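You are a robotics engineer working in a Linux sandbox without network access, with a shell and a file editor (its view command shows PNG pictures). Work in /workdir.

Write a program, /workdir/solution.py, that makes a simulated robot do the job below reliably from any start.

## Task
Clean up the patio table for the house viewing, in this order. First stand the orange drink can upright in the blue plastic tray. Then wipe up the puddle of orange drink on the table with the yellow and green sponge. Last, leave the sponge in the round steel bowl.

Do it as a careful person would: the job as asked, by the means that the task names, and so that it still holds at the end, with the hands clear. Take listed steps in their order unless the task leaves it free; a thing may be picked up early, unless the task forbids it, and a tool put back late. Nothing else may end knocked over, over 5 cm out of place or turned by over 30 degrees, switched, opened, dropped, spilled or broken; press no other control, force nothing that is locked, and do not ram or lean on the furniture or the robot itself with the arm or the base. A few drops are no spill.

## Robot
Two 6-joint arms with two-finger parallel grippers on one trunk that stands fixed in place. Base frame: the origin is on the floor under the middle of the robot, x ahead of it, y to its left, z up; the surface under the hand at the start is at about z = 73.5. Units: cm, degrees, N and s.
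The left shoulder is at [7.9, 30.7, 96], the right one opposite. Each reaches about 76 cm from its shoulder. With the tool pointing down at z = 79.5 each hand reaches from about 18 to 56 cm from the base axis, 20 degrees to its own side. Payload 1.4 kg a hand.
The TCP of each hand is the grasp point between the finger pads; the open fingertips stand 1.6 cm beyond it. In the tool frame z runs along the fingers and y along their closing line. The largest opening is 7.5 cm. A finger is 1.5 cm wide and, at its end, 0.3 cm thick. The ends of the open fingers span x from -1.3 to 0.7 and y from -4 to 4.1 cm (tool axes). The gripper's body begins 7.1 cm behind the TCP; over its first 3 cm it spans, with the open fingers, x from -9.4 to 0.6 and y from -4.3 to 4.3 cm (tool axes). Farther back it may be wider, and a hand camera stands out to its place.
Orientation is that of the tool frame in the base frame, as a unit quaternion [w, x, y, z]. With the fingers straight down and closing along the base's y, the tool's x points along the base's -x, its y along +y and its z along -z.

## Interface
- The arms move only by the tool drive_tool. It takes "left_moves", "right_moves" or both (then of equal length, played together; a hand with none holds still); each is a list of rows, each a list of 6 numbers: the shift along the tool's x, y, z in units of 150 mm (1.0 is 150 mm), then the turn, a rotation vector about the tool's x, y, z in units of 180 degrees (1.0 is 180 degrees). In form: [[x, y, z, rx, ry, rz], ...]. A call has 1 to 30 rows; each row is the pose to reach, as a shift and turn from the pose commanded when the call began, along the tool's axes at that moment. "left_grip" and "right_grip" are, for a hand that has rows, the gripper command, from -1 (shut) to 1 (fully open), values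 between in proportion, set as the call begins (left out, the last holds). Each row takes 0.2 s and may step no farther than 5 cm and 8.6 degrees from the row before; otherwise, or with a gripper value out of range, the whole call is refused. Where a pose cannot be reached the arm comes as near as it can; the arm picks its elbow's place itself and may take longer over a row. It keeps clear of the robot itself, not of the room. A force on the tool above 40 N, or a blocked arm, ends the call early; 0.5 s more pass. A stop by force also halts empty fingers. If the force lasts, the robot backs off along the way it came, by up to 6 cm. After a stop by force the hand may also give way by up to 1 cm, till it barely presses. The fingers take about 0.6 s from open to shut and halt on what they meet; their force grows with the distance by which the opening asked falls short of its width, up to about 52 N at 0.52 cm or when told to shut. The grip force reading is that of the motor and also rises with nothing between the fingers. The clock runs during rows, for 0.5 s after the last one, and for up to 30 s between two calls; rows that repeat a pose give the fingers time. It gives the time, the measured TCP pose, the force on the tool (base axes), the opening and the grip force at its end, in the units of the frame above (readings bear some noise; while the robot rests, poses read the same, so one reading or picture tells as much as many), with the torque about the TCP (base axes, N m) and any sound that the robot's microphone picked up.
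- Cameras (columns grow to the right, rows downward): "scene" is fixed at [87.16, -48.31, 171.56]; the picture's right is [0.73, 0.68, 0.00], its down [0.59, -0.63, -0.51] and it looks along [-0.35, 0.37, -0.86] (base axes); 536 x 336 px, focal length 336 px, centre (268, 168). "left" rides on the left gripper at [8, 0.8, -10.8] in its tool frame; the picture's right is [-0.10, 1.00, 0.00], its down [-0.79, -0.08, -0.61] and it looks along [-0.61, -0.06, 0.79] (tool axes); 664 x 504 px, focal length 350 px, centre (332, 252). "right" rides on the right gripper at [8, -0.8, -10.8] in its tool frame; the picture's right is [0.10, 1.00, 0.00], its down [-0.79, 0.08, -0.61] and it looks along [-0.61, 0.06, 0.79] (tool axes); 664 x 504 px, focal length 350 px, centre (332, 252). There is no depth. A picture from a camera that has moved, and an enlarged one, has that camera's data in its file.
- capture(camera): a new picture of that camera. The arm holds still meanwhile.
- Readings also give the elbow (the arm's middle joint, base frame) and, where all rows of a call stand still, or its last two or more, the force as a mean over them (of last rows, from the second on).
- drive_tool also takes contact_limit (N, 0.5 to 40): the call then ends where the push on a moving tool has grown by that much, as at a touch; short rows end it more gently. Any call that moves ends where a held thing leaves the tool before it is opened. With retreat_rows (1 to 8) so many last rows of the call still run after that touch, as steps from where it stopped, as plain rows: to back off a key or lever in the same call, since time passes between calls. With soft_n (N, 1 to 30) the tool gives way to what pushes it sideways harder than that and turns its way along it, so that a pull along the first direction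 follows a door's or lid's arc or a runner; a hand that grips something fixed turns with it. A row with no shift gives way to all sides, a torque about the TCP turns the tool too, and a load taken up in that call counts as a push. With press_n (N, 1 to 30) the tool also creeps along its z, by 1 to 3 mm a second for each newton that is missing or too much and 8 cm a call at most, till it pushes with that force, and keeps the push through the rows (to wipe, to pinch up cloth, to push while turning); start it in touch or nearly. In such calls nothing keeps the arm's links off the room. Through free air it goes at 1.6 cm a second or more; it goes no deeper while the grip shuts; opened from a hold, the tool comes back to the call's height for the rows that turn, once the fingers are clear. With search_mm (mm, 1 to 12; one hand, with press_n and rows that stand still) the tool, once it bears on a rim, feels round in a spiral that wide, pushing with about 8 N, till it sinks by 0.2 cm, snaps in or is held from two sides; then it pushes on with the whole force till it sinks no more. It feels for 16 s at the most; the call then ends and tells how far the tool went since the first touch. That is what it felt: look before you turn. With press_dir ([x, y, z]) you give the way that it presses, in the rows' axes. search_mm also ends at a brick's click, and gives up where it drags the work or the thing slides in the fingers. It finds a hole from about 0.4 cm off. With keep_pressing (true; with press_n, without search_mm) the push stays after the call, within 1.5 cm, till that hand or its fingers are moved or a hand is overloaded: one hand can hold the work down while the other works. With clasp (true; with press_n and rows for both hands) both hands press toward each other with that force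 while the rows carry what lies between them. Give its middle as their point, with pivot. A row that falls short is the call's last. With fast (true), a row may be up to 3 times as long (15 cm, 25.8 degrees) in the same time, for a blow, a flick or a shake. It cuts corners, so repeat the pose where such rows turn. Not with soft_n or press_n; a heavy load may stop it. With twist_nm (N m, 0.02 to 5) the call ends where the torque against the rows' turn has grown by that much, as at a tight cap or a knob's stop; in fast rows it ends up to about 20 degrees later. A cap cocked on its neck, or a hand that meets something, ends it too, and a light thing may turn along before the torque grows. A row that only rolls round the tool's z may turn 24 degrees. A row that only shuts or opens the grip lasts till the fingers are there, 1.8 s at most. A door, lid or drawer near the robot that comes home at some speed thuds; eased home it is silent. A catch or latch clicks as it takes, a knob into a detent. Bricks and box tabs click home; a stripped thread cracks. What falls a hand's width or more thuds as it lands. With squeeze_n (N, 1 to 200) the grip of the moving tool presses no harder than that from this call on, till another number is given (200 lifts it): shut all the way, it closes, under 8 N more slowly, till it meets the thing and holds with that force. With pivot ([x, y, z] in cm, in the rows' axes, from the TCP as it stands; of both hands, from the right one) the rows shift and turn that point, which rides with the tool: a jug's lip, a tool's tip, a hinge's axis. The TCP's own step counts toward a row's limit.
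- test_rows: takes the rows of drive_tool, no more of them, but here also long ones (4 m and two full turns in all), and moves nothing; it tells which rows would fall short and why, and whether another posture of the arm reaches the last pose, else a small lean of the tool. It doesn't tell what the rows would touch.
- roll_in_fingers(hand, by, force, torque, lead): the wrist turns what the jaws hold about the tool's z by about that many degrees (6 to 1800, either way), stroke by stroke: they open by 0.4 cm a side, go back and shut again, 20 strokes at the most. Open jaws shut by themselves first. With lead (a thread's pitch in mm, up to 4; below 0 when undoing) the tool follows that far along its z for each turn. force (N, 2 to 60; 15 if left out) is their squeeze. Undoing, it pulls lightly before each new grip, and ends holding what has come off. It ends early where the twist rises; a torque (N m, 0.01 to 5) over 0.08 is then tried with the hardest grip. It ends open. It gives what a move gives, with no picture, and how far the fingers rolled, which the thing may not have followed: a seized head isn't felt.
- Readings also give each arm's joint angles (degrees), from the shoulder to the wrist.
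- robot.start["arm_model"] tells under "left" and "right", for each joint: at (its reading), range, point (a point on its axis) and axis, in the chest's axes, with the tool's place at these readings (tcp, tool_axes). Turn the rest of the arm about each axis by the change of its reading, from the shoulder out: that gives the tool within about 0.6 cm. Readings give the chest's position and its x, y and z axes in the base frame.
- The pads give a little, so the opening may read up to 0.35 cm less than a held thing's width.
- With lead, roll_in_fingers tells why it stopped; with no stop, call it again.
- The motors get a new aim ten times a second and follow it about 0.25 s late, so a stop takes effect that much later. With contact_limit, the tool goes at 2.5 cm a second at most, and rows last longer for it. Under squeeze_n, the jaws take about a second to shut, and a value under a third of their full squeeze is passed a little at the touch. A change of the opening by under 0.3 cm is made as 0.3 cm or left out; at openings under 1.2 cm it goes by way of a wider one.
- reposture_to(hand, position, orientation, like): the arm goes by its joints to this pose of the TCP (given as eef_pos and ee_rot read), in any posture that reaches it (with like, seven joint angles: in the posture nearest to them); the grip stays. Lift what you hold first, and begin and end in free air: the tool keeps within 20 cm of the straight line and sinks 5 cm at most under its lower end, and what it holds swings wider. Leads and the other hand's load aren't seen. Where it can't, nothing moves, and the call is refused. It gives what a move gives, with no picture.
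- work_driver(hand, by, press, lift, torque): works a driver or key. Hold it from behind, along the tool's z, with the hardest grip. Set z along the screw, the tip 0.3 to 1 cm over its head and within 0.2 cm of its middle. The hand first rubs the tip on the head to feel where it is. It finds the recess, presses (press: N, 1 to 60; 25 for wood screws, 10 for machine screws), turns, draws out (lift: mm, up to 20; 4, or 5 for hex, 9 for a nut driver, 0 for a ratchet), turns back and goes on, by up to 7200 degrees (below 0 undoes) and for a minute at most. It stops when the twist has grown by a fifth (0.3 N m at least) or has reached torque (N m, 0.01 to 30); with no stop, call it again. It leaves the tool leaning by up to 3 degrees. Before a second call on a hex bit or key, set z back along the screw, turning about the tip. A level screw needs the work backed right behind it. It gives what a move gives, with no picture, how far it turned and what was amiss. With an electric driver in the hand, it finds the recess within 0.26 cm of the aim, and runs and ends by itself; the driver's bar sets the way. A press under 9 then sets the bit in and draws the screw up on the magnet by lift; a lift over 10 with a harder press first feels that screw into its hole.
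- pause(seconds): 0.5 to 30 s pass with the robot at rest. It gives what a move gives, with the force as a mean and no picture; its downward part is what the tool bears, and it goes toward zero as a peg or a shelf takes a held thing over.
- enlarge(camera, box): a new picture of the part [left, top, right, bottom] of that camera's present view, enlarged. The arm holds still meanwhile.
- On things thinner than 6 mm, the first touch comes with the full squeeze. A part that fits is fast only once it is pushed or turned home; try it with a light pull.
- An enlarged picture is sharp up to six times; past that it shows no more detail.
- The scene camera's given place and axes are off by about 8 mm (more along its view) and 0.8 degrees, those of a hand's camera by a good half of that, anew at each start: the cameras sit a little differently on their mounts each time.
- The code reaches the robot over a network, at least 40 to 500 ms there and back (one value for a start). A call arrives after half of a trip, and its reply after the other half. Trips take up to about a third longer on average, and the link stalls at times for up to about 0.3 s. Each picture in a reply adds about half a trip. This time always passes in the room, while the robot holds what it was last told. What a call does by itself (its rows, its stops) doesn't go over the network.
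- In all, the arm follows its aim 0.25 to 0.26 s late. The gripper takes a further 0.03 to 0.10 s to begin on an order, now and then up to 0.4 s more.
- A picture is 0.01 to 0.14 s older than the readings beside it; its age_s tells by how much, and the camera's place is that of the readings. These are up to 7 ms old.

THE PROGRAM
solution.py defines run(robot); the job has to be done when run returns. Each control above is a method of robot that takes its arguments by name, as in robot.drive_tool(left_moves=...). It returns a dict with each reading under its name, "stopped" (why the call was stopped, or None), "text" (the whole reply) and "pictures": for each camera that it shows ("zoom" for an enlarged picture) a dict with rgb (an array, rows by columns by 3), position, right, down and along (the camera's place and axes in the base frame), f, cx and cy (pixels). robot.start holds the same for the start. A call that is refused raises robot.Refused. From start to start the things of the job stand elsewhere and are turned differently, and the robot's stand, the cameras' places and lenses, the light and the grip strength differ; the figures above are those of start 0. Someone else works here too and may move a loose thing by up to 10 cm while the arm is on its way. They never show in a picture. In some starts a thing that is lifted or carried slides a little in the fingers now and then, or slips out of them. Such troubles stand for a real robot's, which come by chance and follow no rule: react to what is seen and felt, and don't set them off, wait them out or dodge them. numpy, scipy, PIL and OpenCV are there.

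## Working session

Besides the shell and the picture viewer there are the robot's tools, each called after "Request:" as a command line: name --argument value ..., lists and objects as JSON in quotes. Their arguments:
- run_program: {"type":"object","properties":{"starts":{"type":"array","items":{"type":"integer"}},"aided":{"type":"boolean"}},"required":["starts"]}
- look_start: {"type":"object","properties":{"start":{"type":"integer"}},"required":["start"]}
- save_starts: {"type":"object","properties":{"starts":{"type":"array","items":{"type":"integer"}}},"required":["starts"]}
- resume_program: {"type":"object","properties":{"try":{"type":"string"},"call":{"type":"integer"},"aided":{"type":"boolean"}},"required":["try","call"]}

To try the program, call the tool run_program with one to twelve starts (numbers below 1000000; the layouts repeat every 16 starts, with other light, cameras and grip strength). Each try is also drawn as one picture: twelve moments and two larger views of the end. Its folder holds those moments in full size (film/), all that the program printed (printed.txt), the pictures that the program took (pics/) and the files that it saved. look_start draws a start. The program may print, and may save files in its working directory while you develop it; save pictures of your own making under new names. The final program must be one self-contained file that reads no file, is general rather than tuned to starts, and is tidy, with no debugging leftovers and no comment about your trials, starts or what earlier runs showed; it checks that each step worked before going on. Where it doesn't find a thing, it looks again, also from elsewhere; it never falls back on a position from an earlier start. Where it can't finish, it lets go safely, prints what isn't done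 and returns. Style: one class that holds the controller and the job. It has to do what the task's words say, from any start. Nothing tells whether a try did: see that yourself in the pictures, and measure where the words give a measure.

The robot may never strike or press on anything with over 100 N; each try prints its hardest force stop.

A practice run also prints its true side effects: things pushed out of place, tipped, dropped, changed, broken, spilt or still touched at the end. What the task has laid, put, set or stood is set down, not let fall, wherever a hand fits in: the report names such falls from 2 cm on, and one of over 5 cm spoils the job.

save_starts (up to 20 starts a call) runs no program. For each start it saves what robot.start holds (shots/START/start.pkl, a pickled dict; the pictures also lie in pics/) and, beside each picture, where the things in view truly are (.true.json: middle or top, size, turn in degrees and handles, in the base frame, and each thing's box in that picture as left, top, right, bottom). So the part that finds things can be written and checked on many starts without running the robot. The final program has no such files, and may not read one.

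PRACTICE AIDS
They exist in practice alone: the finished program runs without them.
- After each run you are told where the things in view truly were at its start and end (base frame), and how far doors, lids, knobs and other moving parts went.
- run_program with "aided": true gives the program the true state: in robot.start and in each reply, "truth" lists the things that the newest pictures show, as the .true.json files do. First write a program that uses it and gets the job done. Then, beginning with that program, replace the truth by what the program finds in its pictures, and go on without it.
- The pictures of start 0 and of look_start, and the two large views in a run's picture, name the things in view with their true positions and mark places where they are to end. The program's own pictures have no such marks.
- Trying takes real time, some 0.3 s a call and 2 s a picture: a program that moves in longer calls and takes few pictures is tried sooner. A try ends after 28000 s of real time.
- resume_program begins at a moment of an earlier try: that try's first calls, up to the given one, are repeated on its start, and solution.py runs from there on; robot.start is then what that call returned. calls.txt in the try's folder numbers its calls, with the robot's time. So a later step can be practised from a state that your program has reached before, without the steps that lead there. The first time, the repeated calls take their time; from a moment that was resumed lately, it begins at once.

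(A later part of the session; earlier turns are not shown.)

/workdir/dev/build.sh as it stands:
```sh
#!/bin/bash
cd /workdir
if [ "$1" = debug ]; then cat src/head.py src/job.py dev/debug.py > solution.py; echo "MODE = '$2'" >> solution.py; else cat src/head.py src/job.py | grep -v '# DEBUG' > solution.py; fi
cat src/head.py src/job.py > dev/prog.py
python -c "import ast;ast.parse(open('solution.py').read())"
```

```bash
cd /workdir; sed -n 661,946p src/job.py; cat dev/debug.py
```

```text
    def sponge_fits(self, hand, pitch, tcp, rot, obstacles):
        sponge = SimpleNamespace(points=(SHAPES["sponge"][0] - self.sponge_height(pitch) * UP) @ tool_axes(0, pitch))
        return self.fits(hand, tcp, rot, obstacles, held=sponge, margin=0.8, fingers=FINGER_BALLS * [1, 0.7, 1, 1])

    def strokes(self, hand, pitch, spots):
        """Overlapping sideways strokes over the spots, to and fro, as (share covered, axes, stops).

        Each pass goes nearer to the other things than the last, to get at what lies right beside them.
        """
        obstacles = [(base - 0.07 * self.passes * (base - base.mean(0)), top) for base, top in self.obstacles(but=["sponge"])]
        level, best = (TABLE + self.sponge_height(pitch)) * UP, (0, None, [])
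        for swerve in SWERVES:
            yaw = bearing(hand, spots.mean(0)) + swerve
            forward, sideways, rot = heading(yaw), heading(yaw + 90), tool_axes(yaw, pitch)
            u, v = spots @ forward, spots @ sideways
            spare = max(0, np.ptp(u) - 5)
            lanes = (u.min() + u.max()) / 2 + np.linspace(-spare / 2, spare / 2, 1 + math.ceil(spare / 4))
            covered, stops = np.zeros(len(spots), bool), []
            for shift, lane in itertools.product((0, -1, 1, -2, 2, -3, 3, -4, 4) if self.passes else [0], lanes):
                under = (abs(u - lane - shift) < 4) & ~(covered & bool(shift))
                marks = np.arange(v[under].min() - 2, v[under].max() + 2.5) if under.any() else []
                row = [(lane + shift) * forward + mark * sideways + level for mark in marks]
                run = longest_run([self.sponge_fits(hand, pitch, stop, rot, obstacles) for stop in row])
                if len(run) >= 2 and (wiped := under & (v > marks[run[0]] - 2) & (v < marks[run[-1]] + 2)).any():
                    covered |= wiped
                    stops += [row[run[0]], row[run[-1]], row[run[0]]]
            if covered.mean() > best[0]:
                best = covered.mean(), rot, stops
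            if covered.all():
                break
        return best

    def bowl_landing(self, hand, pitch):
        """The pose that lays the sponge in the bowl, as (risk, tcp, axes). The risk is infinite if there is none."""
        middle = placed(np.zeros(3), self.place("bowl"))
        others, everything = self.obstacles(but=["bowl", "sponge"]), self.obstacles(but=["sponge"])
        for tilt, short, swerve in itertools.product((0, -8, 8, -16, 16, 24, 32), (0, 1), SWERVES):
            yaw = bearing(hand, middle) + swerve
            height = BOWL_FLOOR + self.sponge_height(pitch) + 4 * abs(math.sin(math.radians(tilt)))
            tcp, rot = middle - short * heading(yaw) + height * UP, tool_axes(yaw, pitch + tilt)
            clear = self.fits(hand, tcp, rot, others) and self.intrusion(tcp, rot, everything, margin=0.5, fingers=NO_BALLS) <= 0
            if clear and self.reaches(hand, tcp + 8 * UP, rot):
                return abs(tilt) / 16, tcp, rot
        return math.inf, None, None

    def plan_sponge(self, spots, hands=HANDS):
        """The hand and the pitch that serve best for taking the sponge, wiping the spots and reaching the bowl."""
        best = (math.inf, None, None)
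        for pitch, hand in itertools.product(PITCHES["sponge"], hands):
            cost = pitch / 20 + self.staleness("sponge", hand, pitch)
            if cost < best[0]:
                cost += min(self.bowl_landing(hand, pitch)[0], 6)
            if cost < best[0] and not self.sponge_grasp(hand, pitch, self.place("sponge")):
                drag = self.sponge_drag(hand, pitch)
                cost += 1.7 + np.linalg.norm(drag[1] - drag[0]) / 15 + abs(drag[2][2, 1]) if drag else math.inf
            if cost < best[0] and spots is not None:
                cost += 40 * (1 - self.strokes(hand, pitch, spots)[0])
            if cost < best[0]:
                best = cost, hand, pitch
        if best[1] is None:
            raise RuntimeError("the sponge cannot be reached")
        return best[1:]

    def drag_sponge(self, hand, pitch):
        """Press on the sponge and draw it nearer."""
        def drag():
            found = self.sponge_drag(hand, pitch)
            if not found:
                raise RuntimeError("the sponge cannot be drawn nearer")
            return found

        def above():
            start, _, rot = drag()
            return start - 7 * rot[:, 2] + UP, rot

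        self.close_in(hand, "sponge", above)
        start, end, rot = drag()
        self.set_fingers(hand, 2.5 if abs(rot[2, 1]) < 0.1 else 0.3)
        self.slide(hand, start + 2 * UP, rot)
        self.settle(hand)
        self.slide(hand, start - 0.4 * UP, rot, pace=0.6, push=-DRAGGING_FORCE * UP)
        length = np.linalg.norm(end - start)
        for tcp in np.linspace(start, end, 2 + int(length / 6))[1:]:
            self.slide(hand, tcp - 0.4 * UP, rot, pace=1.0, push=DRAGGING_FORCE * (0.6 * (end - start) / length - UP))
            if self.tool(hand)[0][2] < tcp[2] - 1.5:
                break
        self.state[SLOTS["sponge"][:2]] += (self.tool(hand)[0] - start)[:2]
        self.cov[SLOTS["sponge"], SLOTS["sponge"]] += np.array([4, 4, 30]) ** 2
        self.slide(hand, tcp + 4 * UP, rot)
        self.set_fingers(hand, 7.5)

    def pick_sponge(self, spots):
        self.require("sponge", "bowl")
        hand, pitch = self.plan_sponge(spots)
        self.tried.append(("sponge", hand, pitch))
        self.rest(OTHER[hand], *WATCHING)
        if spots is self.puddle:
            self.note_puddle(self.inspect(hand, spots.mean(0), 5, 3, 20))
            spots = self.puddle
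        self.approach(hand, "sponge", 15, 8, 18)
        for _ in range(4):
            hand, pitch = self.plan_sponge(spots, [hand])
            if self.sponge_grasp(hand, pitch, self.place("sponge")):
                break
            self.drag_sponge(hand, pitch)
            if "sponge" not in self.inspect(hand, self.place("sponge"), 15, 8, 18).found:
                raise RuntimeError("the sponge is not where it was drawn to")

        def grasp(back):
            found = self.sponge_grasp(hand, pitch, self.place("sponge"))
            if not found:
                raise RuntimeError("the sponge is out of reach")
            return found[0] - back * found[1][:, 2], found[1]

        self.close_in(hand, "sponge", lambda: grasp(9))
        for _ in range(3):
            self.slide(hand, *grasp(3.6))
            self.settle(hand)
            self.look(hand, ["sponge"])
            self.slide(hand, *grasp(3.3))
            self.settle(hand, 0.6, 0.2)
            self.slide(hand, *grasp(0), pace=1.0)
            self.settle(hand)
            self.look(hand, ["sponge"])
            tcp, rot = self.tool(hand)
            if abs((placed(2.5 * UP, self.place("sponge")) - tcp) @ rot[:, 1]) < 0.45:
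                break
        self.take(hand, "sponge", pitch)
        return hand

    def wipe(self, hand, spots):
        """Rub the sponge over the spots, coming down and lifting off clear of the things. Tells whether it reached any."""
        pitch, obstacles = self.arms[hand].held.pitch, self.obstacles()
        share, rot, stops = self.strokes(hand, pitch, spots)
        if share < 0.5:
            self.regrip(hand, lambda taker, other: self.strokes(taker, other, spots)[0] > share + 0.3)
        if not stops:
            return False

        def clear_near(stop):
            nearby = (stop + way * heading(yaw) for way in range(5) for yaw in range(0, 360, 45))
            return next((tcp for tcp in nearby if self.sponge_fits(hand, pitch, tcp, rot, obstacles)), stop)

        stops = [clear_near(stops[0]), *stops, clear_near(stops[-1])]
        self.travel(hand, stops[0] + CARRY_HEIGHT * UP, rot, pace=2.0)
        self.settle(hand, 0.6)
        self.slide(hand, stops[0], rot, pace=1.0)
        for at, stop in zip(stops[:1] + stops, stops):
            way = (stop - at) / max(np.linalg.norm(stop - at), 1)
            self.slide(hand, stop - 0.4 * UP, rot, push=WIPING_FORCE * (0.5 * way - UP))
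        self.slide(hand, stops[-1] + CARRY_HEIGHT * UP, rot)
        return True

    def step_aside(self, hand, spots):
        """Hold the sponge just above that free part of the table where the arm hides these spots least."""
        held, obstacles = self.arms[hand].held, self.obstacles()
        line_of_sight = cKDTree(np.linspace(spots.mean(0), self.robot.start["pictures"]["scene"]["position"], 50))
        poses = [(spot + (held.height + CARRY_HEIGHT) * UP, tool_axes(bearing(hand, spot), held.pitch))
                 for spot in self.free_spots("sponge", 5, spots.mean(0))]
        poses = [pose for pose in poses if self.fits(hand, *pose, obstacles, held=held)]

        def clearance(pose):
            return min(15, line_of_sight.query([pose[0], *arm_pose(hand, joints(hand, *pose))[2]])[0].min())

        self.travel(hand, *max(poses, key=clearance, default=(held.origin[0] + CARRY_HEIGHT * UP, held.origin[1])), pace=2.0)

    def remains(self, hand):
        """The wet spots that the cameras see where the puddle was."""
        middle, outline = self.puddle.mean(0), hull_of(self.puddle[:, :2])
        spots, unseen = [np.zeros((0, 3))], self.puddle
        self.rest(OTHER[hand], *WATCHING)
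        for _ in range(3):
            self.step_aside(hand, unseen)
            for camera in ("scene", OTHER[hand]):
                view = self.look(camera, ["tray", "can", "bowl"], middle + ring(16, 0) if camera == "scene" else None)
                patches, shown = self.wet_spots(view, middle, 16)
                spots += [patch for patch in patches if outside(outline, patch[:, :2]).min() < 4]
                if len(shown) and len(unseen):
                    unseen = unseen[cKDTree(shown).query(unseen)[0] > 0.5]
            if len(unseen) < 0.02 * len(self.puddle):
                break
        return np.vstack(spots)

    def wipe_puddle(self):
        self.postures["can"] = ["can"]
        hand = self.holder("sponge") or self.pick_sponge(self.wet)
        while self.passes < 4:
            if self.wipe(hand, self.wet):
                self.wet = self.remains(hand)
            if len(self.wet) <= 10 * self.passes:
                return
            self.passes += 1
        print("Not done: some of the puddle is left.")

    def sponge_is_in_bowl(self, hand):
        """Whether a look into the bowl from above shows enough of the sponge's colours."""
        view = corrected(self.inspect(hand, self.place("bowl"), 5, 4, 22), self.state)
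        middle = placed((BOWL_FLOOR + 3) * UP, self.place("bowl"))
        cells = np.stack(np.meshgrid(*[np.arange(-7, 7, 0.25)] * 2, 0), -1).reshape(-1, 3)
        pixels = project(view, middle + cells[np.linalg.norm(cells, axis=1) < 7])
        return (sample(colour_masks(view, "sponge")[0], pixels) * visible(view, pixels)).sum() / 16 > 10

    def leave_sponge_in_bowl(self):
        self.require("bowl")
        hand = self.holder("sponge")
        if not hand:
            if self.sponge_is_in_bowl(self.nearer_hand("bowl")):
                return
            hand = self.pick_sponge(None)
        held = self.arms[hand].held
        if self.bowl_landing(hand, held.pitch)[0] == math.inf:
            self.regrip(hand, lambda taker, pitch: self.bowl_landing(taker, pitch)[0] < math.inf)
        if self.set_down(hand, *self.hover_over(hand, "bowl", lambda: self.bowl_landing(hand, held.pitch))) > 2.5:
            raise RuntimeError("the sponge came down on the bowl's rim")
        self.let_go(hand)
        tcp, rot = self.aimed(hand)
        self.slide(hand, tcp - 2 * rot[:, 2] + 6 * UP, rot)
        if not self.sponge_is_in_bowl(hand):
            raise RuntimeError("the sponge is not in the bowl")

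    # ------------------------------------------------------------ the whole

    def holder(self, thing):
        return next((hand for hand, arm in self.arms.items() if arm.held and arm.held.thing == thing), None)

    def nearer_hand(self, thing):
        return min(HANDS, key=lambda hand: np.linalg.norm(BASES[hand][:2] - self.place(thing)[:2]))

    def staleness(self, thing, hand, pitch):
        """What it costs to repeat a way of taking a thing that has gone wrong before."""
        pitches = [tried[2] for tried in self.tried if tried[:2] == (thing, hand)]
        return sum(0.5 + (earlier == pitch) for earlier in pitches[2:])

    def recover(self):
        """After a mishap: back off, keeping what is still held, and find the things and the free hands' errors anew."""
        for hand, arm in self.arms.items():
            if not (arm.held and self.gripping(hand)) and (arm.held or self.reading[hand + "_grip_width"] < 7.3):
                self.let_go(hand)
            tcp, rot = self.aimed(hand)
            if tcp[2] < TABLE + 16:
                self.slide(hand, tcp + (CARRY_HEIGHT * UP if arm.held else 2 * UP - 7 * rot[:, 2]), rot)
        self.doubted = set(POSTURES)
        for hand, arm in self.arms.items():
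            if not arm.held:
                self.rest(hand)
                self.state, self.cov = loosened(self.state, self.cov, hand, 0)
        for camera in itertools.islice(self.overviews(), 3):
            self.look(camera)

    def attempt(self, action):
        try:
            action()
            return True
        except (RuntimeError, self.robot.Refused) as mishap:
            print(f"{action.__name__.replace('_', ' ')}: {mishap}")
            return False

    def put_back(self):
        """Set down whatever is still held where it was taken from."""
        for hand, arm in self.arms.items():
            if arm.held:
                tcp, rot = arm.held.origin
                self.put_down(hand, np.r_[tcp[:2], TABLE + arm.held.height], rot)

    def withdraw(self):
        for hand in HANDS:
            self.rest(hand)

    def run(self):
        steps = [self.survey, self.stand_can_in_tray, self.wipe_puddle, self.leave_sponge_in_bowl]
        while steps:
            for _ in range(14):
                if self.attempt(steps[0]):
                    break
                self.attempt(self.recover)
            else:
                print("Not done: " + ", ".join(step.__name__.replace("_", " ") for step in steps) + ".")
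                self.attempt(self.put_back)
                break
            steps.pop(0)
        self.attempt(self.withdraw)


def run(robot):
    TableClearer(robot).run()


# ======== development wrapper ========
import sys, pickle, time, traceback
np.set_printoptions(precision=1, suppress=True, linewidth=220)
_NAMES = {'drink can': 'can', 'blue plastic tray': 'tray', 'sponge': 'sponge', 'dog bowl': 'bowl'}
class _Spy:
    def __init__(s, r): s.r = r; s.start = r.start; s.Refused = r.Refused; s.log = [('start', {}, r.start)]; s.truth = {}; s.n = 0; s.upd(r.start)
    def upd(s, o):
        for t in o.get('truth', []):
            k = _NAMES.get(t['name'])
            if k:
                yaw = t.get('yaw', 0)
                if 'corners' in t:
                    c = np.array(t['corners'])[:, :2]; a, b = c[1] - c[0], c[2] - c[1]; d = a if np.linalg.norm(a) > np.linalg.norm(b) else b; yaw = np.degrees(np.arctan2(d[1], d[0]))
                new = np.array([*t['centre'][:2], yaw, t['centre'][2], t.get('tilt', 0)])
                s.truth[k] = new
    def __getattr__(s, name):
        def f(**k):
            s.n += 1; o = getattr(s.r, name)(**k); s.upd(o)
            s.log.append((name, k, {a: b for a, b in o.items() if a != 'pictures'}))
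            for c, p in o.get('pictures', {}).items(): s.last_pic = p
            ex = [l for l in o['text'].split('\n') if name not in ('capture', 'enlarge') and not l.startswith(('t:', 'left_', 'right_', 'chest', 'left joints', 'right joints'))]
            if ex: print('      !!', s.n, ex)
            return o
        return f
class _Dbg(TableClearer):
    def send(s, hand, poses, **k):
        try: super().send(hand, poses, **k)
        finally:
            o = s.reading; a = s.arms[hand]; m = s.measured(hand); g = arm_pose(hand, a.aim)
            who = '/'.join(f.name for f in traceback.extract_stack()[-6:-1] if f.name not in ('follow', 'send', 'attempt', 'run', '<lambda>'))[-48:]
            tr = s.robot.truth.get(a.held.thing) if a.held else s.robot.truth.get('sponge') if 'drag' in who else None
            print(f'{s.robot.n:3d} t{o["t"]:.0f} {hand[0]} {who}', 'at', s.tool(hand)[0], 'err', m[0] - g[0], 'dq', joints(hand, *m) - a.aim, 'g', o[hand + '_grip_width'], o[hand + '_grasp_force'], 'Fz', o[hand + '_ft_force'][2], *(('held', tr[[0, 1, 3]] - s.tool(hand)[0], tr[4]) if tr is not None else ()))
    def look(s, camera, *a, **k):
        before = (s.state.copy(), s.cov.copy(), dict(s.known)); t = time.process_time()
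        v = super().look(camera, *a, **k)
        print(f'{s.robot.n:3d} LOOK {camera} {time.process_time()-t:.1f}s', *[f'{s.known[k]}:{s.place(k)}' + (f'e{(s.place(k) - s.robot.truth[k][:3])[:2]}' if k in s.robot.truth else '') for k in sorted(v.found)], 'cam', s.state[SLOTS[camera]])
        if camera in HANDS:
            for k in v.found & {'can', 'sponge'}:
                tcp, rot = s.tool(camera); a, b = corrected(v, before[0]), None; t0, r0 = arm_pose(camera, v.angles + before[0][SLOTS[camera]][8:])[:2]
                h = (2.6 if k == 'sponge' else tcp[2] - TABLE) * UP
                if np.linalg.norm((s.place(k) - tcp)[:2]) < 9 and tcp[2] < 88: print('      REL', k, 'before', ((placed(h, before[0][SLOTS[k]]) - t0) @ r0).round(2).tolist(), 'after', ((placed(h, s.place(k)) - tcp) @ rot).round(2).tolist(), 'radial', round(abs(rot[:, 1] @ heading(bearing(camera, tcp))), 1))
        best = {}
        for n in v.notes:
            k = n.split()[0]; sc = float(n.split('sc')[1].split()[0])
            if k not in best or sc > best[k][0]: best[k] = sc, n
        print('        ', ' | '.join(b[1] for b in best.values()))
        im = np.ascontiguousarray(np.asarray(s.robot.last_pic['rgb'])).copy(); raw = cv2.imencode('.png', im)[1]
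        im[(cv2.morphologyEx(v.hidden, cv2.MORPH_GRADIENT, np.ones((2, 2))) > 0)] = (255, 0, 0)
        for th, k in s.known.items():
            for part in range(len(SHAPES[k])): cv2.polylines(im, [np.clip(outline_of(v, k, part, s.state), -9999, 9999).astype(np.int32)], True, (0, 255, 0) if th in v.found else (255, 0, 255), 1)
        cv2.imwrite(f'v{s.robot.n:03d}_{camera}.jpg', im[..., ::-1])
        s.views.append(dict(n=s.robot.n, raw=raw, before=before, after=(s.state.copy(), dict(s.known)), truth=dict(s.robot.truth), hidden=cv2.imencode('.png', v.hidden)[1], puddle=s.puddle, meta={a: b for a, b in vars(v).items() if a not in ('hsv', 'log', 'hidden', 'orange', 'paint')}))
        return v
    def wet_spots(s, view, middle, reach):
        r = super().wet_spots(view, middle, reach); print('      WET', [(round(len(p) / 16, 1), p.mean(0)[:2]) for p in r[0]][:8]); return r
    def note_puddle(s, view):
        super().note_puddle(view); print('      PUD', None if s.puddle is None else len(s.puddle) // 16)
def _wrap(name):
    def f(s, *a, **k):
        t = time.process_time(); r = getattr(TableClearer, name)(s, *a, **k); print('   PLAN', name, r, f'{time.process_time()-t:.1f}s'); return r
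    setattr(_Dbg, name, f)
for _n in ('plan_can', 'plan_sponge', 'set_down'): _wrap(_n)
def _topple(job, spy):
    job.survey()
    for _ in range(4):
        if job.attempt(job.pick_can): break
        job.attempt(job.recover)
    hand = job.holder('can'); held = job.arms[hand].held; rng = np.random.default_rng(int(abs(spy.start['left_eef_pos'][0]) * 1000))
    goal = (job.place('tray') + job.tool(hand)[0]) / 2 + rng.normal(0, 4, 3); tcp0, rot0 = job.tool(hand)
    for spot, az in itertools.product(job.free_spots('can', 6, goal), rng.uniform(0, 360, 4)):
        if any(outside(f, (spot + 11 * heading(az))[:2]) < 3 for f, _ in job.obstacles()) or (spot + 12 * heading(az))[0] < 38: continue
        lean = turn(38 * heading(az + 90)); rot = lean @ tool_axes(bearing(hand, spot), held.pitch); tcp = spot + lean @ (held.height * UP) + 2.4 * UP
        if job.fits(hand, tcp, rot, job.obstacles()) and job.fits(hand, tcp - 8 * rot[:, 2] + 3 * UP, rot, job.obstacles()): break
    job.travel(hand, tcp + UP, rot, pace=2.0); job.slide(hand, tcp, rot, push=-3 * UP); job.let_go(hand); job.slide(hand, tcp - 8 * rot[:, 2] + 5 * UP, rot)
    job.reading = spy.pause(seconds=3); spy.az = az; print('TOPPLED', hand, spot[:2], 'az', round(az))
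    job.recover(); print('TRUTH', spy.truth['can'])
def _views(job, spy):
    for hand in HANDS:
        job.known['can'] = 'fallen can'; job.state, job.cov = loosened(job.state, job.cov, 'can', [*spy.truth['can'][:2], spy.az]); job.cov[6:9, 6:9] = np.diag([2, 2, 400])
        for v in ((15, 6, 19), (5, 0, 14)): job.attempt(lambda: job.inspect(hand, job.place('can'), *v))
        job.rest(hand)
def _shot(job, spy, hand, tag):
    held, job.arms[hand].held = job.arms[hand].held, None
    v = job.view(hand); job.arms[hand].held = held
    job.views.append(dict(n=spy.n, tag=tag, raw=cv2.imencode('.png', np.asarray(spy.last_pic['rgb']))[1], state=job.state.copy(), tool=job.tool(hand), truth=dict(spy.truth), hidden=cv2.imencode('.png', v.hidden)[1], held=held and dict(vars(held)), meta={a: b for a, b in vars(v).items() if a not in ('hsv', 'log', 'hidden', 'orange', 'paint')}))
    cv2.imwrite(f's{spy.n:03d}_{tag}.jpg', np.asarray(spy.last_pic['rgb'])[..., ::-1])
def _seat(job, spy):
    job.survey(); rng = np.random.default_rng(int(abs(spy.start['left_eef_pos'][0]) * 1000)); slide = job.slide; first = [1]
    def hooked(hand, *a, **k):
        if job.arms[hand].held and first: first.pop(); _shot(job, spy, hand, 'ref')
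        slide(hand, *a, **k)
    job.slide = hooked
    for _ in range(4):
        if job.attempt(job.pick_can): break
        job.attempt(job.recover)
    hand = job.holder('can'); held = job.arms[hand].held; _shot(job, spy, hand, 'lift'); tcp, rot = held.origin
    job.slide(hand, tcp + 6 * UP, turn([0, 0, 25]) @ rot); _shot(job, spy, hand, 'turned')
    for d, a in ((0.7, 0), (1.5, rng.uniform(-8, 8)), (2.8, rng.uniform(-8, 8))):
        job.set_down(hand, tcp, rot); job.let_go(hand); tcp, rot = held.origin[0] + d * UP, held.origin[1] @ turn([0, a, 0])
        job.slide(hand, tcp, rot); job.settle(hand, 0.3); job.set_fingers(hand, 0, 35); job.send(hand, [job.arms[hand].command] * 2)
        print('SEAT', held.pitch, d, round(a, 1), (job.tool(hand)[0] - held.origin[0]).round(2), turn_between(held.origin[1], job.tool(hand)[1]).round(1))
        job.arms[hand].held = held; job.slide(hand, tcp + 2.5 * UP, turn([0, 0, rng.uniform(-20, 20)]) @ rot, pace=0.8); _shot(job, spy, hand, f'd{d}')
    job.set_down(hand, tcp, rot); job.let_go(hand)
def _dropper(job, spy, relift):
    travel = job.travel; rng = np.random.default_rng(int(abs(spy.start['left_eef_pos'][0]) * 1000)); todo = [1]
    def hooked(hand, tcp, rot, **k):
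        if not (todo and job.holder('can') and k.get('until') == 'above' and any(f.name == 'hover_over' for f in traceback.extract_stack())): return travel(hand, tcp, rot, **k)
        todo.pop(); path = job.route(hand, tcp, rot, **k); share = 1 if relift else rng.uniform(0.2, 0.85); n = max(1, int(share * len(path))); job.follow(hand, path[:n])
        t = job.tool(hand)[0]; print('DROP at', round(share, 2), t, 'gap to rim', outside(hull_of(job.body('tray')[:, :2]), t[:2]).round(1), 'foot', (t[2] - TABLE - job.arms[hand].held.height).round(1))
        job.reading = spy.drive_tool(**{hand + '_moves': [[0] * 6] * 3, hand + '_grip': 6.9 / 3.75 - 1})
        if relift:
            held = job.arms[hand].held; job.let_go(hand); job.reading = spy.pause(seconds=2); job.look('scene'); print('TRUTH', spy.truth['can'])
            t = np.r_[spy.truth['can'][:2], tcp[2] - CARRY_HEIGHT]; job.slide(hand, t + 6 * UP, rot); job.settle(hand, 0.5, 0.2); job.slide(hand, t, rot, pace=0.8); job.settle(hand)
            job.take(hand, 'can', held.pitch); job.set_down(hand, t, rot); job.let_go(hand); job.slide(hand, t - 7 * rot[:, 2] + UP, rot); raise KeyError
        job.reading = spy.pause(seconds=0.5); raise RuntimeError('dropped')
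    job.travel = hooked
def _slip(job, spy):
    job.survey(); rng = np.random.default_rng(int(abs(spy.start['left_eef_pos'][0]) * 1000)); sf = job.set_fingers; ask = [0]; home = job.place('can').copy()
    job.set_fingers = lambda hand, w, sq=None: sf(hand, ask[0] if w == 0 else w, sq)
    job.tried = type('L', (list,), dict(append=lambda s, x: 0))()
    def cycle():
        job.require('can')
        if job.known['can'] != 'can':
            hand = job.pick_fallen_can(); job.put_down(hand, *job.refuge); raise RuntimeError('righted')
        hand = job.nearer_hand('can'); job.rest(OTHER[hand]); job.approach(hand, 'can', 30, 8, 17)
        pitch = next((p for p in (70, 60, 50, 40) if job.can_grasp(hand, p, job.place('can'))), 30); h = rng.choice([2.5, 6.0]); spy.v = (ask[0], pitch, h)
        job.seize_can(hand, pitch, lambda: job.can_grasp(hand, pitch, job.place('can'))); held = job.arms[hand].held
        ok = [g for s in job.free_spots('can', 7, home)[:14] if (g := job.can_grasp(hand, pitch, s))] or [held.origin]
        print('HELD', spy.v, job.reading[hand + '_grip_width'], job.reading[hand + '_grasp_force'])
        for _ in range(3):
            t = job.tool(hand)[0]; g = max([ok[i] for i in rng.integers(len(ok), size=3)], key=lambda g: np.linalg.norm((g[0] - t)[:2])); job.slide(hand, g[0] + h * UP, g[1], pace=1.3)
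        job.put_down(hand, *ok[0])
    for n in range(12):
        ask[0] = (0, 5.75)[n % 2]; spy.v = None
        try: cycle()
        except RuntimeError as e:
            hand = job.holder('can')
            if hand and spy.v:
                t = job.tool(hand)[0]; job.reading = spy.pause(seconds=1); job.look('scene'); print('SLIP', spy.v, 'z', round(t[2], 1), 'tilt', spy.truth['can'][4], 'rel', spy.truth['can'][:2] - t[:2], 'g', job.reading[hand + '_grip_width'], str(e)[-60:-40])
            else: print('x', str(e)[:40])
            job.attempt(job.recover)
            if 'cannot' in str(e): break
def run(robot):
    out = sys.stdout; sys.stdout = open('out.txt', 'w', buffering=1); spy = _Spy(robot); job = _Dbg(spy); job.views = []
    try:
        if MODE == 'sponge': job.survey(); job.attempt(lambda: job.pick_sponge(job.puddle))
        elif MODE == 'slip': _slip(job, spy)
        elif MODE == 'seat': _seat(job, spy)
        elif MODE in ('drop', 'relift'):
            _dropper(job, spy, MODE == 'relift'); job.wipe_puddle = job.leave_sponge_in_bowl = lambda: None; job.run()
        elif MODE == 'dropsee':
            _dropper(job, spy, False); job.survey()
            for _ in range(4):
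                job.attempt(job.stand_can_in_tray); job.attempt(job.recover)
                if 'DROP' in open('out.txt').read(): break
            print('TRUTH', spy.truth['can'], job.known.get('can'), job.place('can'), job.doubted)
        elif MODE == 'fall': _topple(job, spy); _views(job, spy)
        elif MODE == 'right': _topple(job, spy); job.survey = job.wipe_puddle = job.leave_sponge_in_bowl = lambda: None; job.run()
        elif MODE == 'can': job.wipe_puddle = job.leave_sponge_in_bowl = lambda: None; job.run()
        else: job.run()
    except Exception: traceback.print_exc(file=sys.stdout)
    finally:
        pickle.dump(dict(log=spy.log[1:], views=job.views), open('log.pkl', 'wb')); sys.stdout.close(); sys.stdout = out
        print(''.join(l for l in open('out.txt') if l[0] not in ' 0123456789').replace('stand can in tray: ', '').replace('; the commanded pose is now the measured one', '')[-400:], end='')
```

```bash
cd /workdir; dev/build.sh debug; tail -1 solution.py; cat runs/038_start165/calls.txt | sed -n 25,60p | cut -c1-150; ls runs/038_start165
```

```text
MODE = ''
25 52.2 s capture
26 52.8 s capture
27 58.1 s drive_tool
28 58.5 s capture
29 59.1 s capture
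30 62.0 s drive_tool
31 63.9 s drive_tool
32 65.5 s drive_tool
33 66.9 s drive_tool
34 68.2 s drive_tool
35 70.8 s drive_tool
36 72.6 s drive_tool
37 73.0 s capture
38 78.8 s drive_tool
39 79.2 s capture
40 82.7 s drive_tool
41 83.1 s capture
42 89.3 s drive_tool
43 89.6 s capture
44 93.4 s drive_tool
45 95.6 s drive_tool
46 97.8 s drive_tool
47 99.9 s drive_tool
48 102.0 s drive_tool
49 104.0 s drive_tool
50 105.5 s drive_tool
51 110.1 s drive_tool
52 110.4 s capture
53 116.2 s drive_tool
54 116.5 s capture
55 119.3 s drive_tool
56 119.7 s capture
57 121.4 s drive_tool
58 123.5 s drive_tool
59 123.8 s capture
60 126.8 s drive_tool
calls.txt
film
film.png
log.pkl
out.txt
pics
printed.txt
solution.py
v005_scene.jpg
v007_left.jpg
v009_right.jpg
v011_left.jpg
v013_left.jpg
v015_left.jpg
v017_left.jpg
v026_scene.jpg
v028_scene.jpg
v029_right.jpg
v037_left.jpg
v039_left.jpg
v041_left.jpg
v043_left.jpg
v052_left.jpg
v054_left.jpg
v056_left.jpg
v059_left.jpg
v077_scene.jpg
v078_right.jpg
v081_scene.jpg
v082_right.jpg
v091_left.jpg
```

Request:
run_program --starts '[175,176,177,178,179,180,182,183]' --aided true

```text
start 175: the program ran to its end; ended at 179 s after 98 calls; force stops 0; side effects: none; picture: runs/040_start175/film.png
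truly, at the start (base frame, cm): drink can middle [37.7, 35.0, 79.3], turned 144.0 degrees; blue plastic tray middle [53.8, 49.6, 76.2], turned 58.0 degrees; sponge middle [72.3, 12.7, 75.1]; dog bowl middle [46.0, 2.5, 76.2], turned -42.0 degrees; drink can ring pull middle [37.4, 34.5, 84.9], turned to -0.0 degrees (shut 0.0, open 100.0)
truly, at the end (base frame, cm): drink can middle [52.6, 49.6, 79.6], turned 158.0 degrees; blue plastic tray middle [53.8, 49.6, 76.2], turned 58.0 degrees; sponge middle [46.5, 2.3, 75.5]; dog bowl middle [46.0, 2.5, 76.2], turned -42.0 degrees
truly, parts that move: drink can ring pull turns from 0 (shut) to 100 (open) degrees: -0 at the start, -0 to -0 on the way, -0 at the end

start 176: the program ran to its end; ended at 162 s after 83 calls; force stops 0; side effects: none; picture: runs/040_start176/film.png
truly, at the start (base frame, cm): drink can middle [62.2, 8.8, 79.3], turned 50.0 degrees; blue plastic tray middle [80.5, -25.0, 76.2], turned -132.0 degrees; sponge middle [47.9, -29.6, 75.1]; dog bowl middle [35.6, -10.4, 76.2], turned -129.0 degrees
truly, at the end (base frame, cm): drink can middle [77.3, -26.2, 79.6], turned 18.0 degrees; blue plastic tray middle [80.5, -25.0, 76.2], turned -132.0 degrees; sponge middle [36.6, -10.2, 75.5]; dog bowl middle [35.6, -10.4, 76.2], turned -129.0 degrees
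truly, parts that move: drink can ring pull turns from 0 (shut) to 100 (open) degrees: -0 at the start, -0 to -0 on the way, -0 at the end

start 177: the program ran to its end; ended at 191 s after 84 calls; force stops 0; side effects: none; picture: runs/040_start177/film.png
truly, at the start (base frame, cm): drink can middle [55.4, 5.9, 79.3], turned 35.0 degrees; blue plastic tray middle [75.1, 10.4, 76.2], turned 113.0 degrees; sponge middle [62.6, -23.8, 75.1]; dog bowl middle [42.0, -26.0, 76.2], turned 180.0 degrees; drink can ring pull middle [55.1, 6.3, 84.9], turned to -0.0 degrees (shut 0.0, open 100.0)
truly, at the end (base frame, cm): drink can middle [72.9, 11.8, 79.6], turned 45.0 degrees; blue plastic tray middle [75.1, 10.4, 76.2], turned 113.0 degrees; sponge middle [42.1, -25.5, 75.5]; dog bowl middle [42.3, -26.0, 76.2], turned 180.0 degrees
truly, parts that move: drink can ring pull turns from 0 (shut) to 100 (open) degrees: -0 at the start, -0 to -0 on the way, -0 at the end

start 178: the program ran to its end; ended at 175 s after 93 calls; force stops 0; side effects: none; picture: runs/040_start178/film.png
truly, at the start (base frame, cm): drink can middle [41.4, 10.0, 79.3], turned -93.0 degrees; blue plastic tray middle [64.6, 37.4, 76.2], turned -78.0 degrees; sponge middle [72.3, 12.9, 75.1]; dog bowl middle [62.2, -9.9, 76.2], turned -135.0 degrees; drink can ring pull middle [41.9, 9.9, 84.9], turned to -0.0 degrees (shut 0.0, open 100.0)
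truly, at the end (base frame, cm): drink can middle [64.2, 37.6, 79.6], turned -55.0 degrees; blue plastic tray middle [64.6, 37.4, 76.2], turned -78.0 degrees; sponge middle [62.5, -9.2, 75.5]; dog bowl middle [62.0, -9.4, 76.2], turned -136.0 degrees; drink can ring pull middle [64.7, 37.9, 85.3], turned to -0.0 degrees (shut 0.0, open 100.0)
truly, parts that move: drink can ring pull turns from 0 (shut) to 100 (open) degrees: -0 at the start, -0 to -0 on the way, -0 at the end

start 179: the program ran to its end; ended at 159 s after 82 calls; force stops 0; side effects: none; picture: runs/040_start179/film.png
truly, at the start (base frame, cm): drink can middle [51.2, 0.8, 79.3], turned 4.0 degrees; blue plastic tray middle [82.6, -24.2, 76.2], turned -40.0 degrees; sponge middle [55.6, -36.8, 75.1]; dog bowl middle [36.1, -11.7, 76.2], turned 54.0 degrees; drink can ring pull middle [51.2, 1.4, 84.9], turned to -0.0 degrees (shut 0.0, open 100.0)
truly, at the end (base frame, cm): drink can middle [79.7, -22.3, 79.6], turned -74.0 degrees; blue plastic tray middle [82.6, -24.2, 76.2], turned -40.0 degrees; sponge middle [36.9, -12.4, 75.5]; dog bowl middle [36.1, -11.7, 76.2], turned 54.0 degrees
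truly, parts that move: drink can ring pull turns from 0 (shut) to 100 (open) degrees: -0 at the start, -0 to -0 on the way, -0 at the end

start 180: the program ran to its end; ended at 176 s after 87 calls; force stops 0; side effects: none; picture: runs/040_start180/film.png
truly, at the start (base frame, cm): drink can middle [51.1, 5.0, 79.3], turned 64.0 degrees; blue plastic tray middle [78.3, 6.0, 76.2], turned 18.0 degrees; sponge middle [66.6, -27.4, 75.1]; dog bowl middle [34.3, -26.7, 76.2], turned 100.0 degrees; drink can ring pull middle [50.6, 5.2, 84.9], turned to -0.0 degrees (shut 0.0, open 100.0)
truly, at the end (base frame, cm): drink can middle [74.9, 5.9, 79.6], turned 77.0 degrees; blue plastic tray middle [78.3, 6.0, 76.2], turned 18.0 degrees; sponge middle [35.2, -27.0, 75.5]; dog bowl middle [34.8, -26.6, 76.2], turned 100.0 degrees
truly, parts that move: drink can ring pull turns from 0 (shut) to 100 (open) degrees: -0 at the start, -0 to -0 on the way, -0 at the end

start 182: the program ran to its end; ended at 140 s after 79 calls; force stops 0; side effects: none; picture: runs/040_start182/film.png
truly, at the start (base frame, cm): drink can middle [51.4, 4.1, 79.3], turned -105.0 degrees; blue plastic tray middle [66.5, 16.6, 76.2], turned 95.0 degrees; sponge middle [53.6, -25.8, 75.1]; dog bowl middle [37.0, -26.0, 76.2], turned 180.0 degrees; drink can ring pull middle [52.0, 3.9, 84.9], turned to -0.0 degrees (shut 0.0, open 100.0)
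truly, at the end (base frame, cm): drink can middle [66.0, 16.8, 79.6], turned -93.0 degrees; blue plastic tray middle [66.5, 16.6, 76.2], turned 95.0 degrees; sponge middle [37.3, -25.4, 75.5]; dog bowl middle [37.0, -26.0, 76.2], turned 180.0 degrees
truly, parts that move: drink can ring pull turns from 0 (shut) to 100 (open) degrees: -0 at the start, -0 to -0 on the way, -0 at the end

start 183: the program ran to its end; ended at 200 s after 98 calls; force stops 0; side effects: none; picture: runs/040_start183/film.png
truly, at the start (base frame, cm): drink can middle [37.3, 31.5, 79.3], turned -43.0 degrees; blue plastic tray middle [57.6, 55.5, 76.2], turned 61.0 degrees; sponge middle [74.4, 26.6, 75.1]; dog bowl middle [47.9, 5.2, 76.2], turned 54.0 degrees; drink can ring pull middle [37.7, 31.9, 84.9], turned to -0.0 degrees (shut 0.0, open 100.0)
truly, at the end (base frame, cm): drink can middle [57.1, 55.6, 79.6], turned -19.0 degrees; blue plastic tray middle [57.6, 55.5, 76.2], turned 61.0 degrees; sponge middle [47.4, 5.4, 75.5]; dog bowl middle [48.0, 5.2, 76.2], turned 54.0 degrees
truly, parts that move: drink can ring pull turns from 0 (shut) to 100 (open) degrees: -0 at the start, -0 to -0 on the way, -0 at the end
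```

```bash
cd /workdir; for s in 175 176 177 178 179 180 182 183; do echo "== $s"; grep -E "WET|Not done|^[a-z]" runs/040_start$s/out.txt | tail -4 | cut -c1-160; done; ls runs/040_start175/film; cat dev/mont.py
```

```text
== 175
      WET [(0.4, array([ 88. , -40.6])), (2.4, array([ 84.8, -39.6])), (2.9, array([ 77. , -37.9])), (16.3, array([54.7, 20.4]))]
      WET [(0.4, array([52. , 14.6])), (32.6, array([53.6, 18.4]))]
      WET []
      WET []
== 176
      WET [(85.6, array([ 55.4, -15.2]))]
      WET [(91.1, array([ 54.8, -15.3]))]
      WET []
      WET []
== 177
      WET [(97.8, array([56.9, -8.4]))]
      WET [(86.1, array([57.5, -8.7]))]
      WET []
      WET []
== 178
      WET [(0.4, array([ 68.5, -41.9])), (2.7, array([ 77.4, -41.2])), (41.2, array([56.8, 13.8]))]
      WET [(17.2, array([60.7, 12.9])), (2.1, array([54.1, 11.3])), (5.9, array([55.2, 14. ]))]
      WET []
      WET []
== 179
      WET [(92.5, array([ 55.8, -16.6]))]
      WET [(90.5, array([ 55.1, -16.7]))]
      WET []
      WET []
== 180
      WET [(49.3, array([ 51.6, -14.4]))]
      WET [(65.8, array([ 49.7, -13.8]))]
      WET []
      WET []
== 182
      WET [(17.6, array([52.6, -9.8]))]
      WET [(16.4, array([ 53.3, -10.1])), (0.5, array([ 47.1, -10.4]))]
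      WET []
      WET [(9.6, array([55.8, -6.4]))]
== 183
      WET [(4.1, array([ 78.9, -38.6])), (0.4, array([ 73.2, -37.2])), (2.6, array([ 68.5, -35.4])), (6.7, array([ 76.6, -33.5])), (5.7, array([ 84.4, -33.9])),
      WET [(63.6, array([52. , 25.8]))]
      WET []
      WET []
00_0s.png
01_16s.png
02_29s.png
03_42s.png
04_53s.png
05_66s.png
06_85s.png
07_101s.png
08_120s.png
09_148s.png
10_158s.png
11_179s.png
import sys
from PIL import Image, ImageDraw
def mont(files,cols,w,out='/tmp/a.png'):
    ims=[Image.open(f).convert('RGB') if isinstance(f,str) else Image.fromarray(f) for f in files]
    h=max(int(w*i.height/i.width) for i in ims)
    W=Image.new('RGB',(w*cols,h*((len(ims)+cols-1)//cols)))
    for k,im in enumerate(ims):
        im=im.resize((w,int(w*im.height/im.width)),Image.LANCZOS)
        if isinstance(files[k],str): ImageDraw.Draw(im).text((3,3),files[k].split('/')[-1],fill=(255,0,255))
        W.paste(im,((k%cols)*w,(k//cols)*h))
    W.save(out)
if __name__=='__main__': mont(sys.argv[3:],int(sys.argv[1]),int(sys.argv[2]))
```

View /workdir/runs/040_start183/film.png

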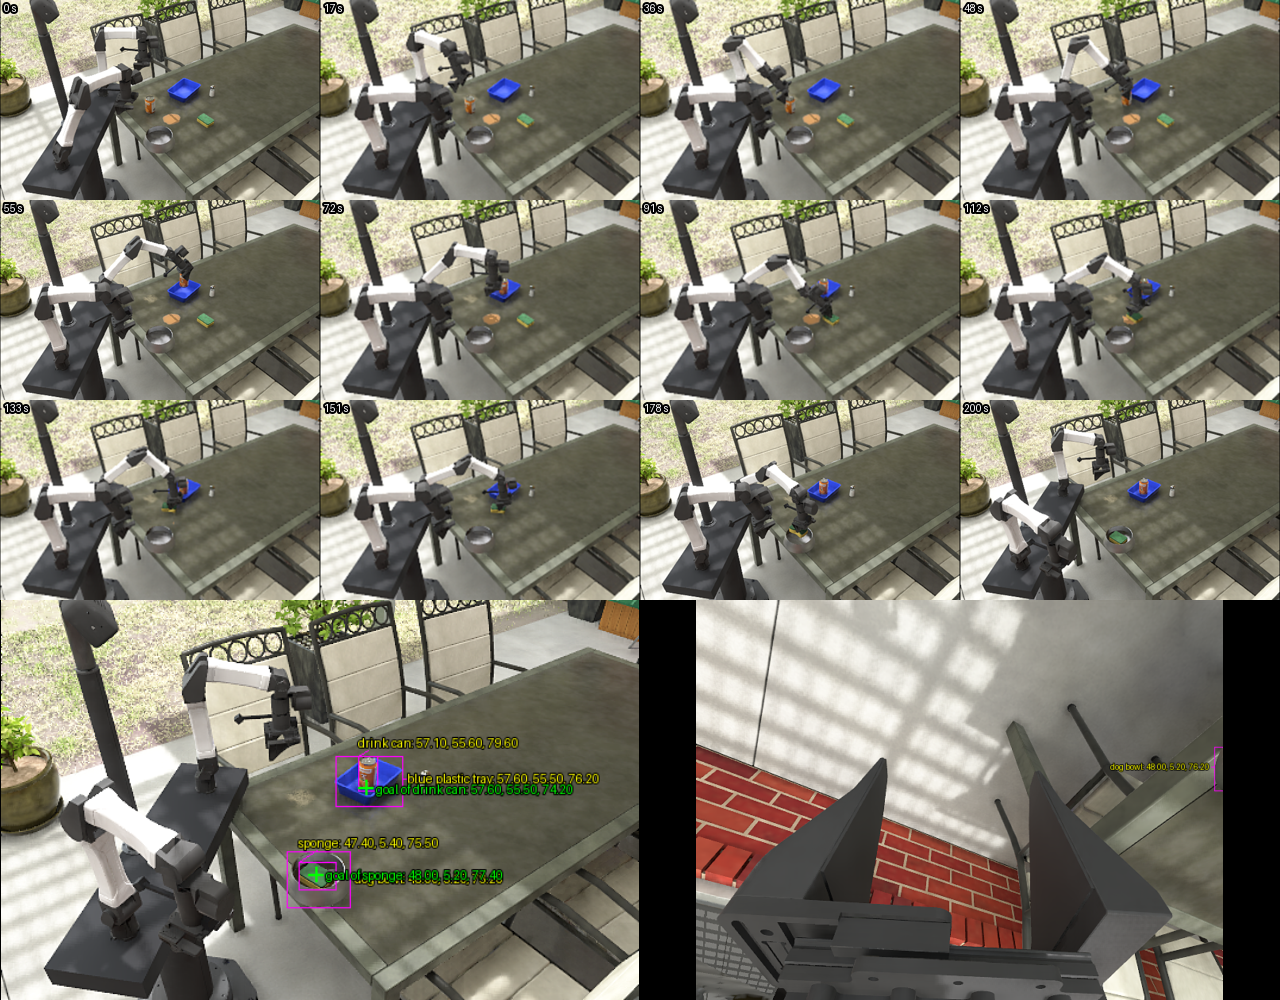

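```bash
cd /workdir; grep -nE "WET|PUD|LOOK|PLAN" runs/040_start182/out.txt | cut -c1-170; ls runs/040_start182/*.jpg | xargs -n1 basename | tr '\n' ' '
```

```text
3:  5 LOOK scene 0.8s can:[51.7  2.1  1.2]e[ 0.3 -2. ] tray:[66.5 15.7 96.2]e[-0.  -0.9] cam [-0.1 -0.3 -0.  -0.  -0.   0.1 -0.2  0. ]
5:      WET [(1.0, array([ 20.8, -34. ])), (2.1, array([ 20.8, -31.9])), (0.4, array([ 20. , -21.6])), (39.9, array([49.5, -9.6])), (0.4, array([23.4,  5.5])), (0.4, arra
6:      PUD 39
8:  7 LOOK left 1.8s bowl:[ 39.3 -25.5  -0.8]e[2.3 0.5] can:[52.8  4.8  6.4]e[1.4 0.7] sponge:[ 55.4 -24.4 154.7]e[1.8 1.4] tray:[67.2 17.8 96.2]e[0.7 1.2] cam [ 0.  -0.1
10:      WET [(36.1, array([53.4, -7.7]))]
11:      PUD 39
13:  9 LOOK right 2.1s can:[51.8  4.3 20.4]e[0.4 0.2] sponge:[ 53.6 -25.8 151.5]e[-0.  0.] tray:[66.6 17.  94.9]e[0.1 0.4] cam [ 0.1  0.1 -0.  -0.  -0.   0.1 -3.4  1.3 -0
15:      WET [(17.6, array([52.6, -9.8]))]
16:      PUD 39
17:   PLAN plan_can ('left', 40) 0.0s
19: 11 LOOK left 1.1s can:[52.5  3.7 40.4]e[ 1.1 -0.4] tray:[67.4 16.2 93.6]e[ 0.9 -0.4] cam [ 0.3 -0.2  0.2  0.   0.  -0.2 -0.1 -0.8  0.4 -1.1  0.3 -2.6 -3.4  8.9]
22: 13 LOOK left 1.1s can:[52.5  3.7 48. ]e[ 1.1 -0.4] sponge:[ 53.8 -26.2 150.9]e[ 0.2 -0.4] tray:[67.4 16.1 93.6]e[ 0.9 -0.5] cam [ 0.3 -0.3  0.2  0.   0.  -0.3  0.1 -0
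25: 15 LOOK left 0.9s can:[52.4  3.7 48.6]e[ 1.  -0.4] sponge:[ 53.7 -26.  151.1]e[ 0.1 -0.2] tray:[67.5 16.  93.5]e[ 1.  -0.6] cam [ 0.3 -0.3  0.2  0.   0.  -0.2 -0.  -0
28:   PLAN plan_can ('left', 45) 0.0s
30: 17 LOOK left 0.7s can:[52.4  3.8 37.2]e[ 1.  -0.3] cam [ 0.3 -0.3  0.2  0.   0.  -0.2 -0.  -0.9  0.1 -1.2  0.6 -2.4 -3.   8.6]
40: 26 LOOK scene 0.1s tray:[67.4 16.2 93.8]e[ 0.9 -0.4] cam [ 0.4 -1.1 -0.1  0.5  0.2 -0.1  0.   0.4]
43: 28 LOOK scene 0.1s tray:[67.5 16.2 94.1]e[ 1.  -0.4] cam [ 0.4 -1.1 -0.1  0.5  0.3 -0.1 -0.   0.8]
45: 29 LOOK right 0.4s tray:[67.4 16.4 94. ]e[ 0.9 -0.2] cam [ 0.1  0.2  0.  -0.  -0.   0.1 -4.2  1.2 -0.1  1.9  0.1 -2.4 -1.7 -0.3]
50:   PLAN set_down 0.05090531763026718 0.0s
55: 37 LOOK left 0.4s can:[ 67.7  16.4 -56.5]e[ 1.7 -0.4] tray:[67.5 16.3 94.1]e[ 1.  -0.3] cam [ 0.2 -0.3  0.2  0.   0.  -0.2  0.1 -0.9  0.5 -1.   0.9 -3.1 -3.   8.4]
57:   PLAN plan_sponge ('right', 10) 0.0s
60: 40 LOOK right 0.9s sponge:[ 53.7 -25.8 150.6]e[ 0.1 -0. ] tray:[67.4 16.3 94.4]e[ 0.9 -0.3] cam [ 0.1  0.2  0.  -0.  -0.   0.1 -3.6  1.  -0.4  1.4 -0.  -2.3 -1.9 -0.7
62:      WET [(16.4, array([ 53.3, -10.1])), (0.5, array([ 47.1, -10.4]))]
63:      PUD 39
65: 42 LOOK right 1.4s can:[ 67.5  16.4 -38.9]e[ 1.5 -0.4] sponge:[ 53.1 -26.3 150. ]e[-0.5 -0.5] tray:[67.2 15.8 93.9]e[ 0.7 -0.8] cam [ 0.3 -0.1 -0.  -0.   0.   0.1 -4.
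67:   PLAN plan_sponge ('right', 10) 0.0s
69: 44 LOOK right 0.7s sponge:[ 53.2 -26.3 150.4]e[-0.4 -0.5] cam [ 0.3 -0.2 -0.  -0.   0.   0.2 -3.5 -0.7  0.2  0.6  0.5 -0.9 -2.1  0.4]
73: 46 LOOK right 0.3s sponge:[ 53.3 -26.3 150.6]e[-0.3 -0.5] cam [ 0.3 -0.2  0.  -0.  -0.   0.1 -3.1 -0.9  0.2 -0.1  0.7 -0.8 -2.   0.3]
78: 49 LOOK right 0.3s sponge:[ 53.4 -26.3 150.7]e[-0.2 -0.5] cam [ 0.2 -0.2  0.  -0.  -0.   0.1 -2.8 -1.   0.2 -0.5  1.  -0.9 -2.   0.3]
96: 65 LOOK scene 0.3s bowl:[ 37.3 -25.8   0.3]e[0.3 0.2] cam [ 0.2 -1.  -0.3  0.6  0.4 -0.2 -0.   0. ]
98:      WET []
99: 66 LOOK left 1.0s bowl:[ 37.3 -25.7   2. ]e[0.3 0.3] can:[ 67.6  16.3 -27.7]e[ 1.6 -0.5] tray:[67.  16.2 93.9]e[ 0.5 -0.4] cam [ 0.2 -0.4  0.2  0.  -0.  -0.2 -0.1 -0.
101:      WET [(9.6, array([55.8, -6.4]))]
103: 68 LOOK scene 0.2s cam [ 0.2 -1.  -0.2  0.5  0.4 -0.2  0.   0.2]
105: 69 LOOK left 0.4s cam [ 0.2 -0.4  0.2  0.  -0.  -0.2 -0.1 -0.8  0.5 -1.7  1.5 -3.6 -3.1  8.6]
110:   PLAN set_down -0.41304834452354555 0.0s
115: 77 LOOK right 0.9s bowl:[ 37.  -26.    3.1]e[-0. -0.] sponge:[ 37.4 -25.4   8.6]e[0.1 0. ] tray:[66.9 16.1 94. ]e[ 0.4 -0.5] cam [ 0.2 -0.1  0.  -0.   0.   0.1 -3.  
v005_scene.jpg v007_left.jpg v009_right.jpg v011_left.jpg v013_left.jpg v015_left.jpg v017_left.jpg v026_scene.jpg v028_scene.jpg v029_right.jpg v037_left.jpg v040_right.jpg v042_right.jpg v044_right.jpg v046_right.jpg v049_right.jpg v065_scene.jpg v066_left.jpg v068_scene.jpg v069_left.jpg v077_right.jpg 
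```

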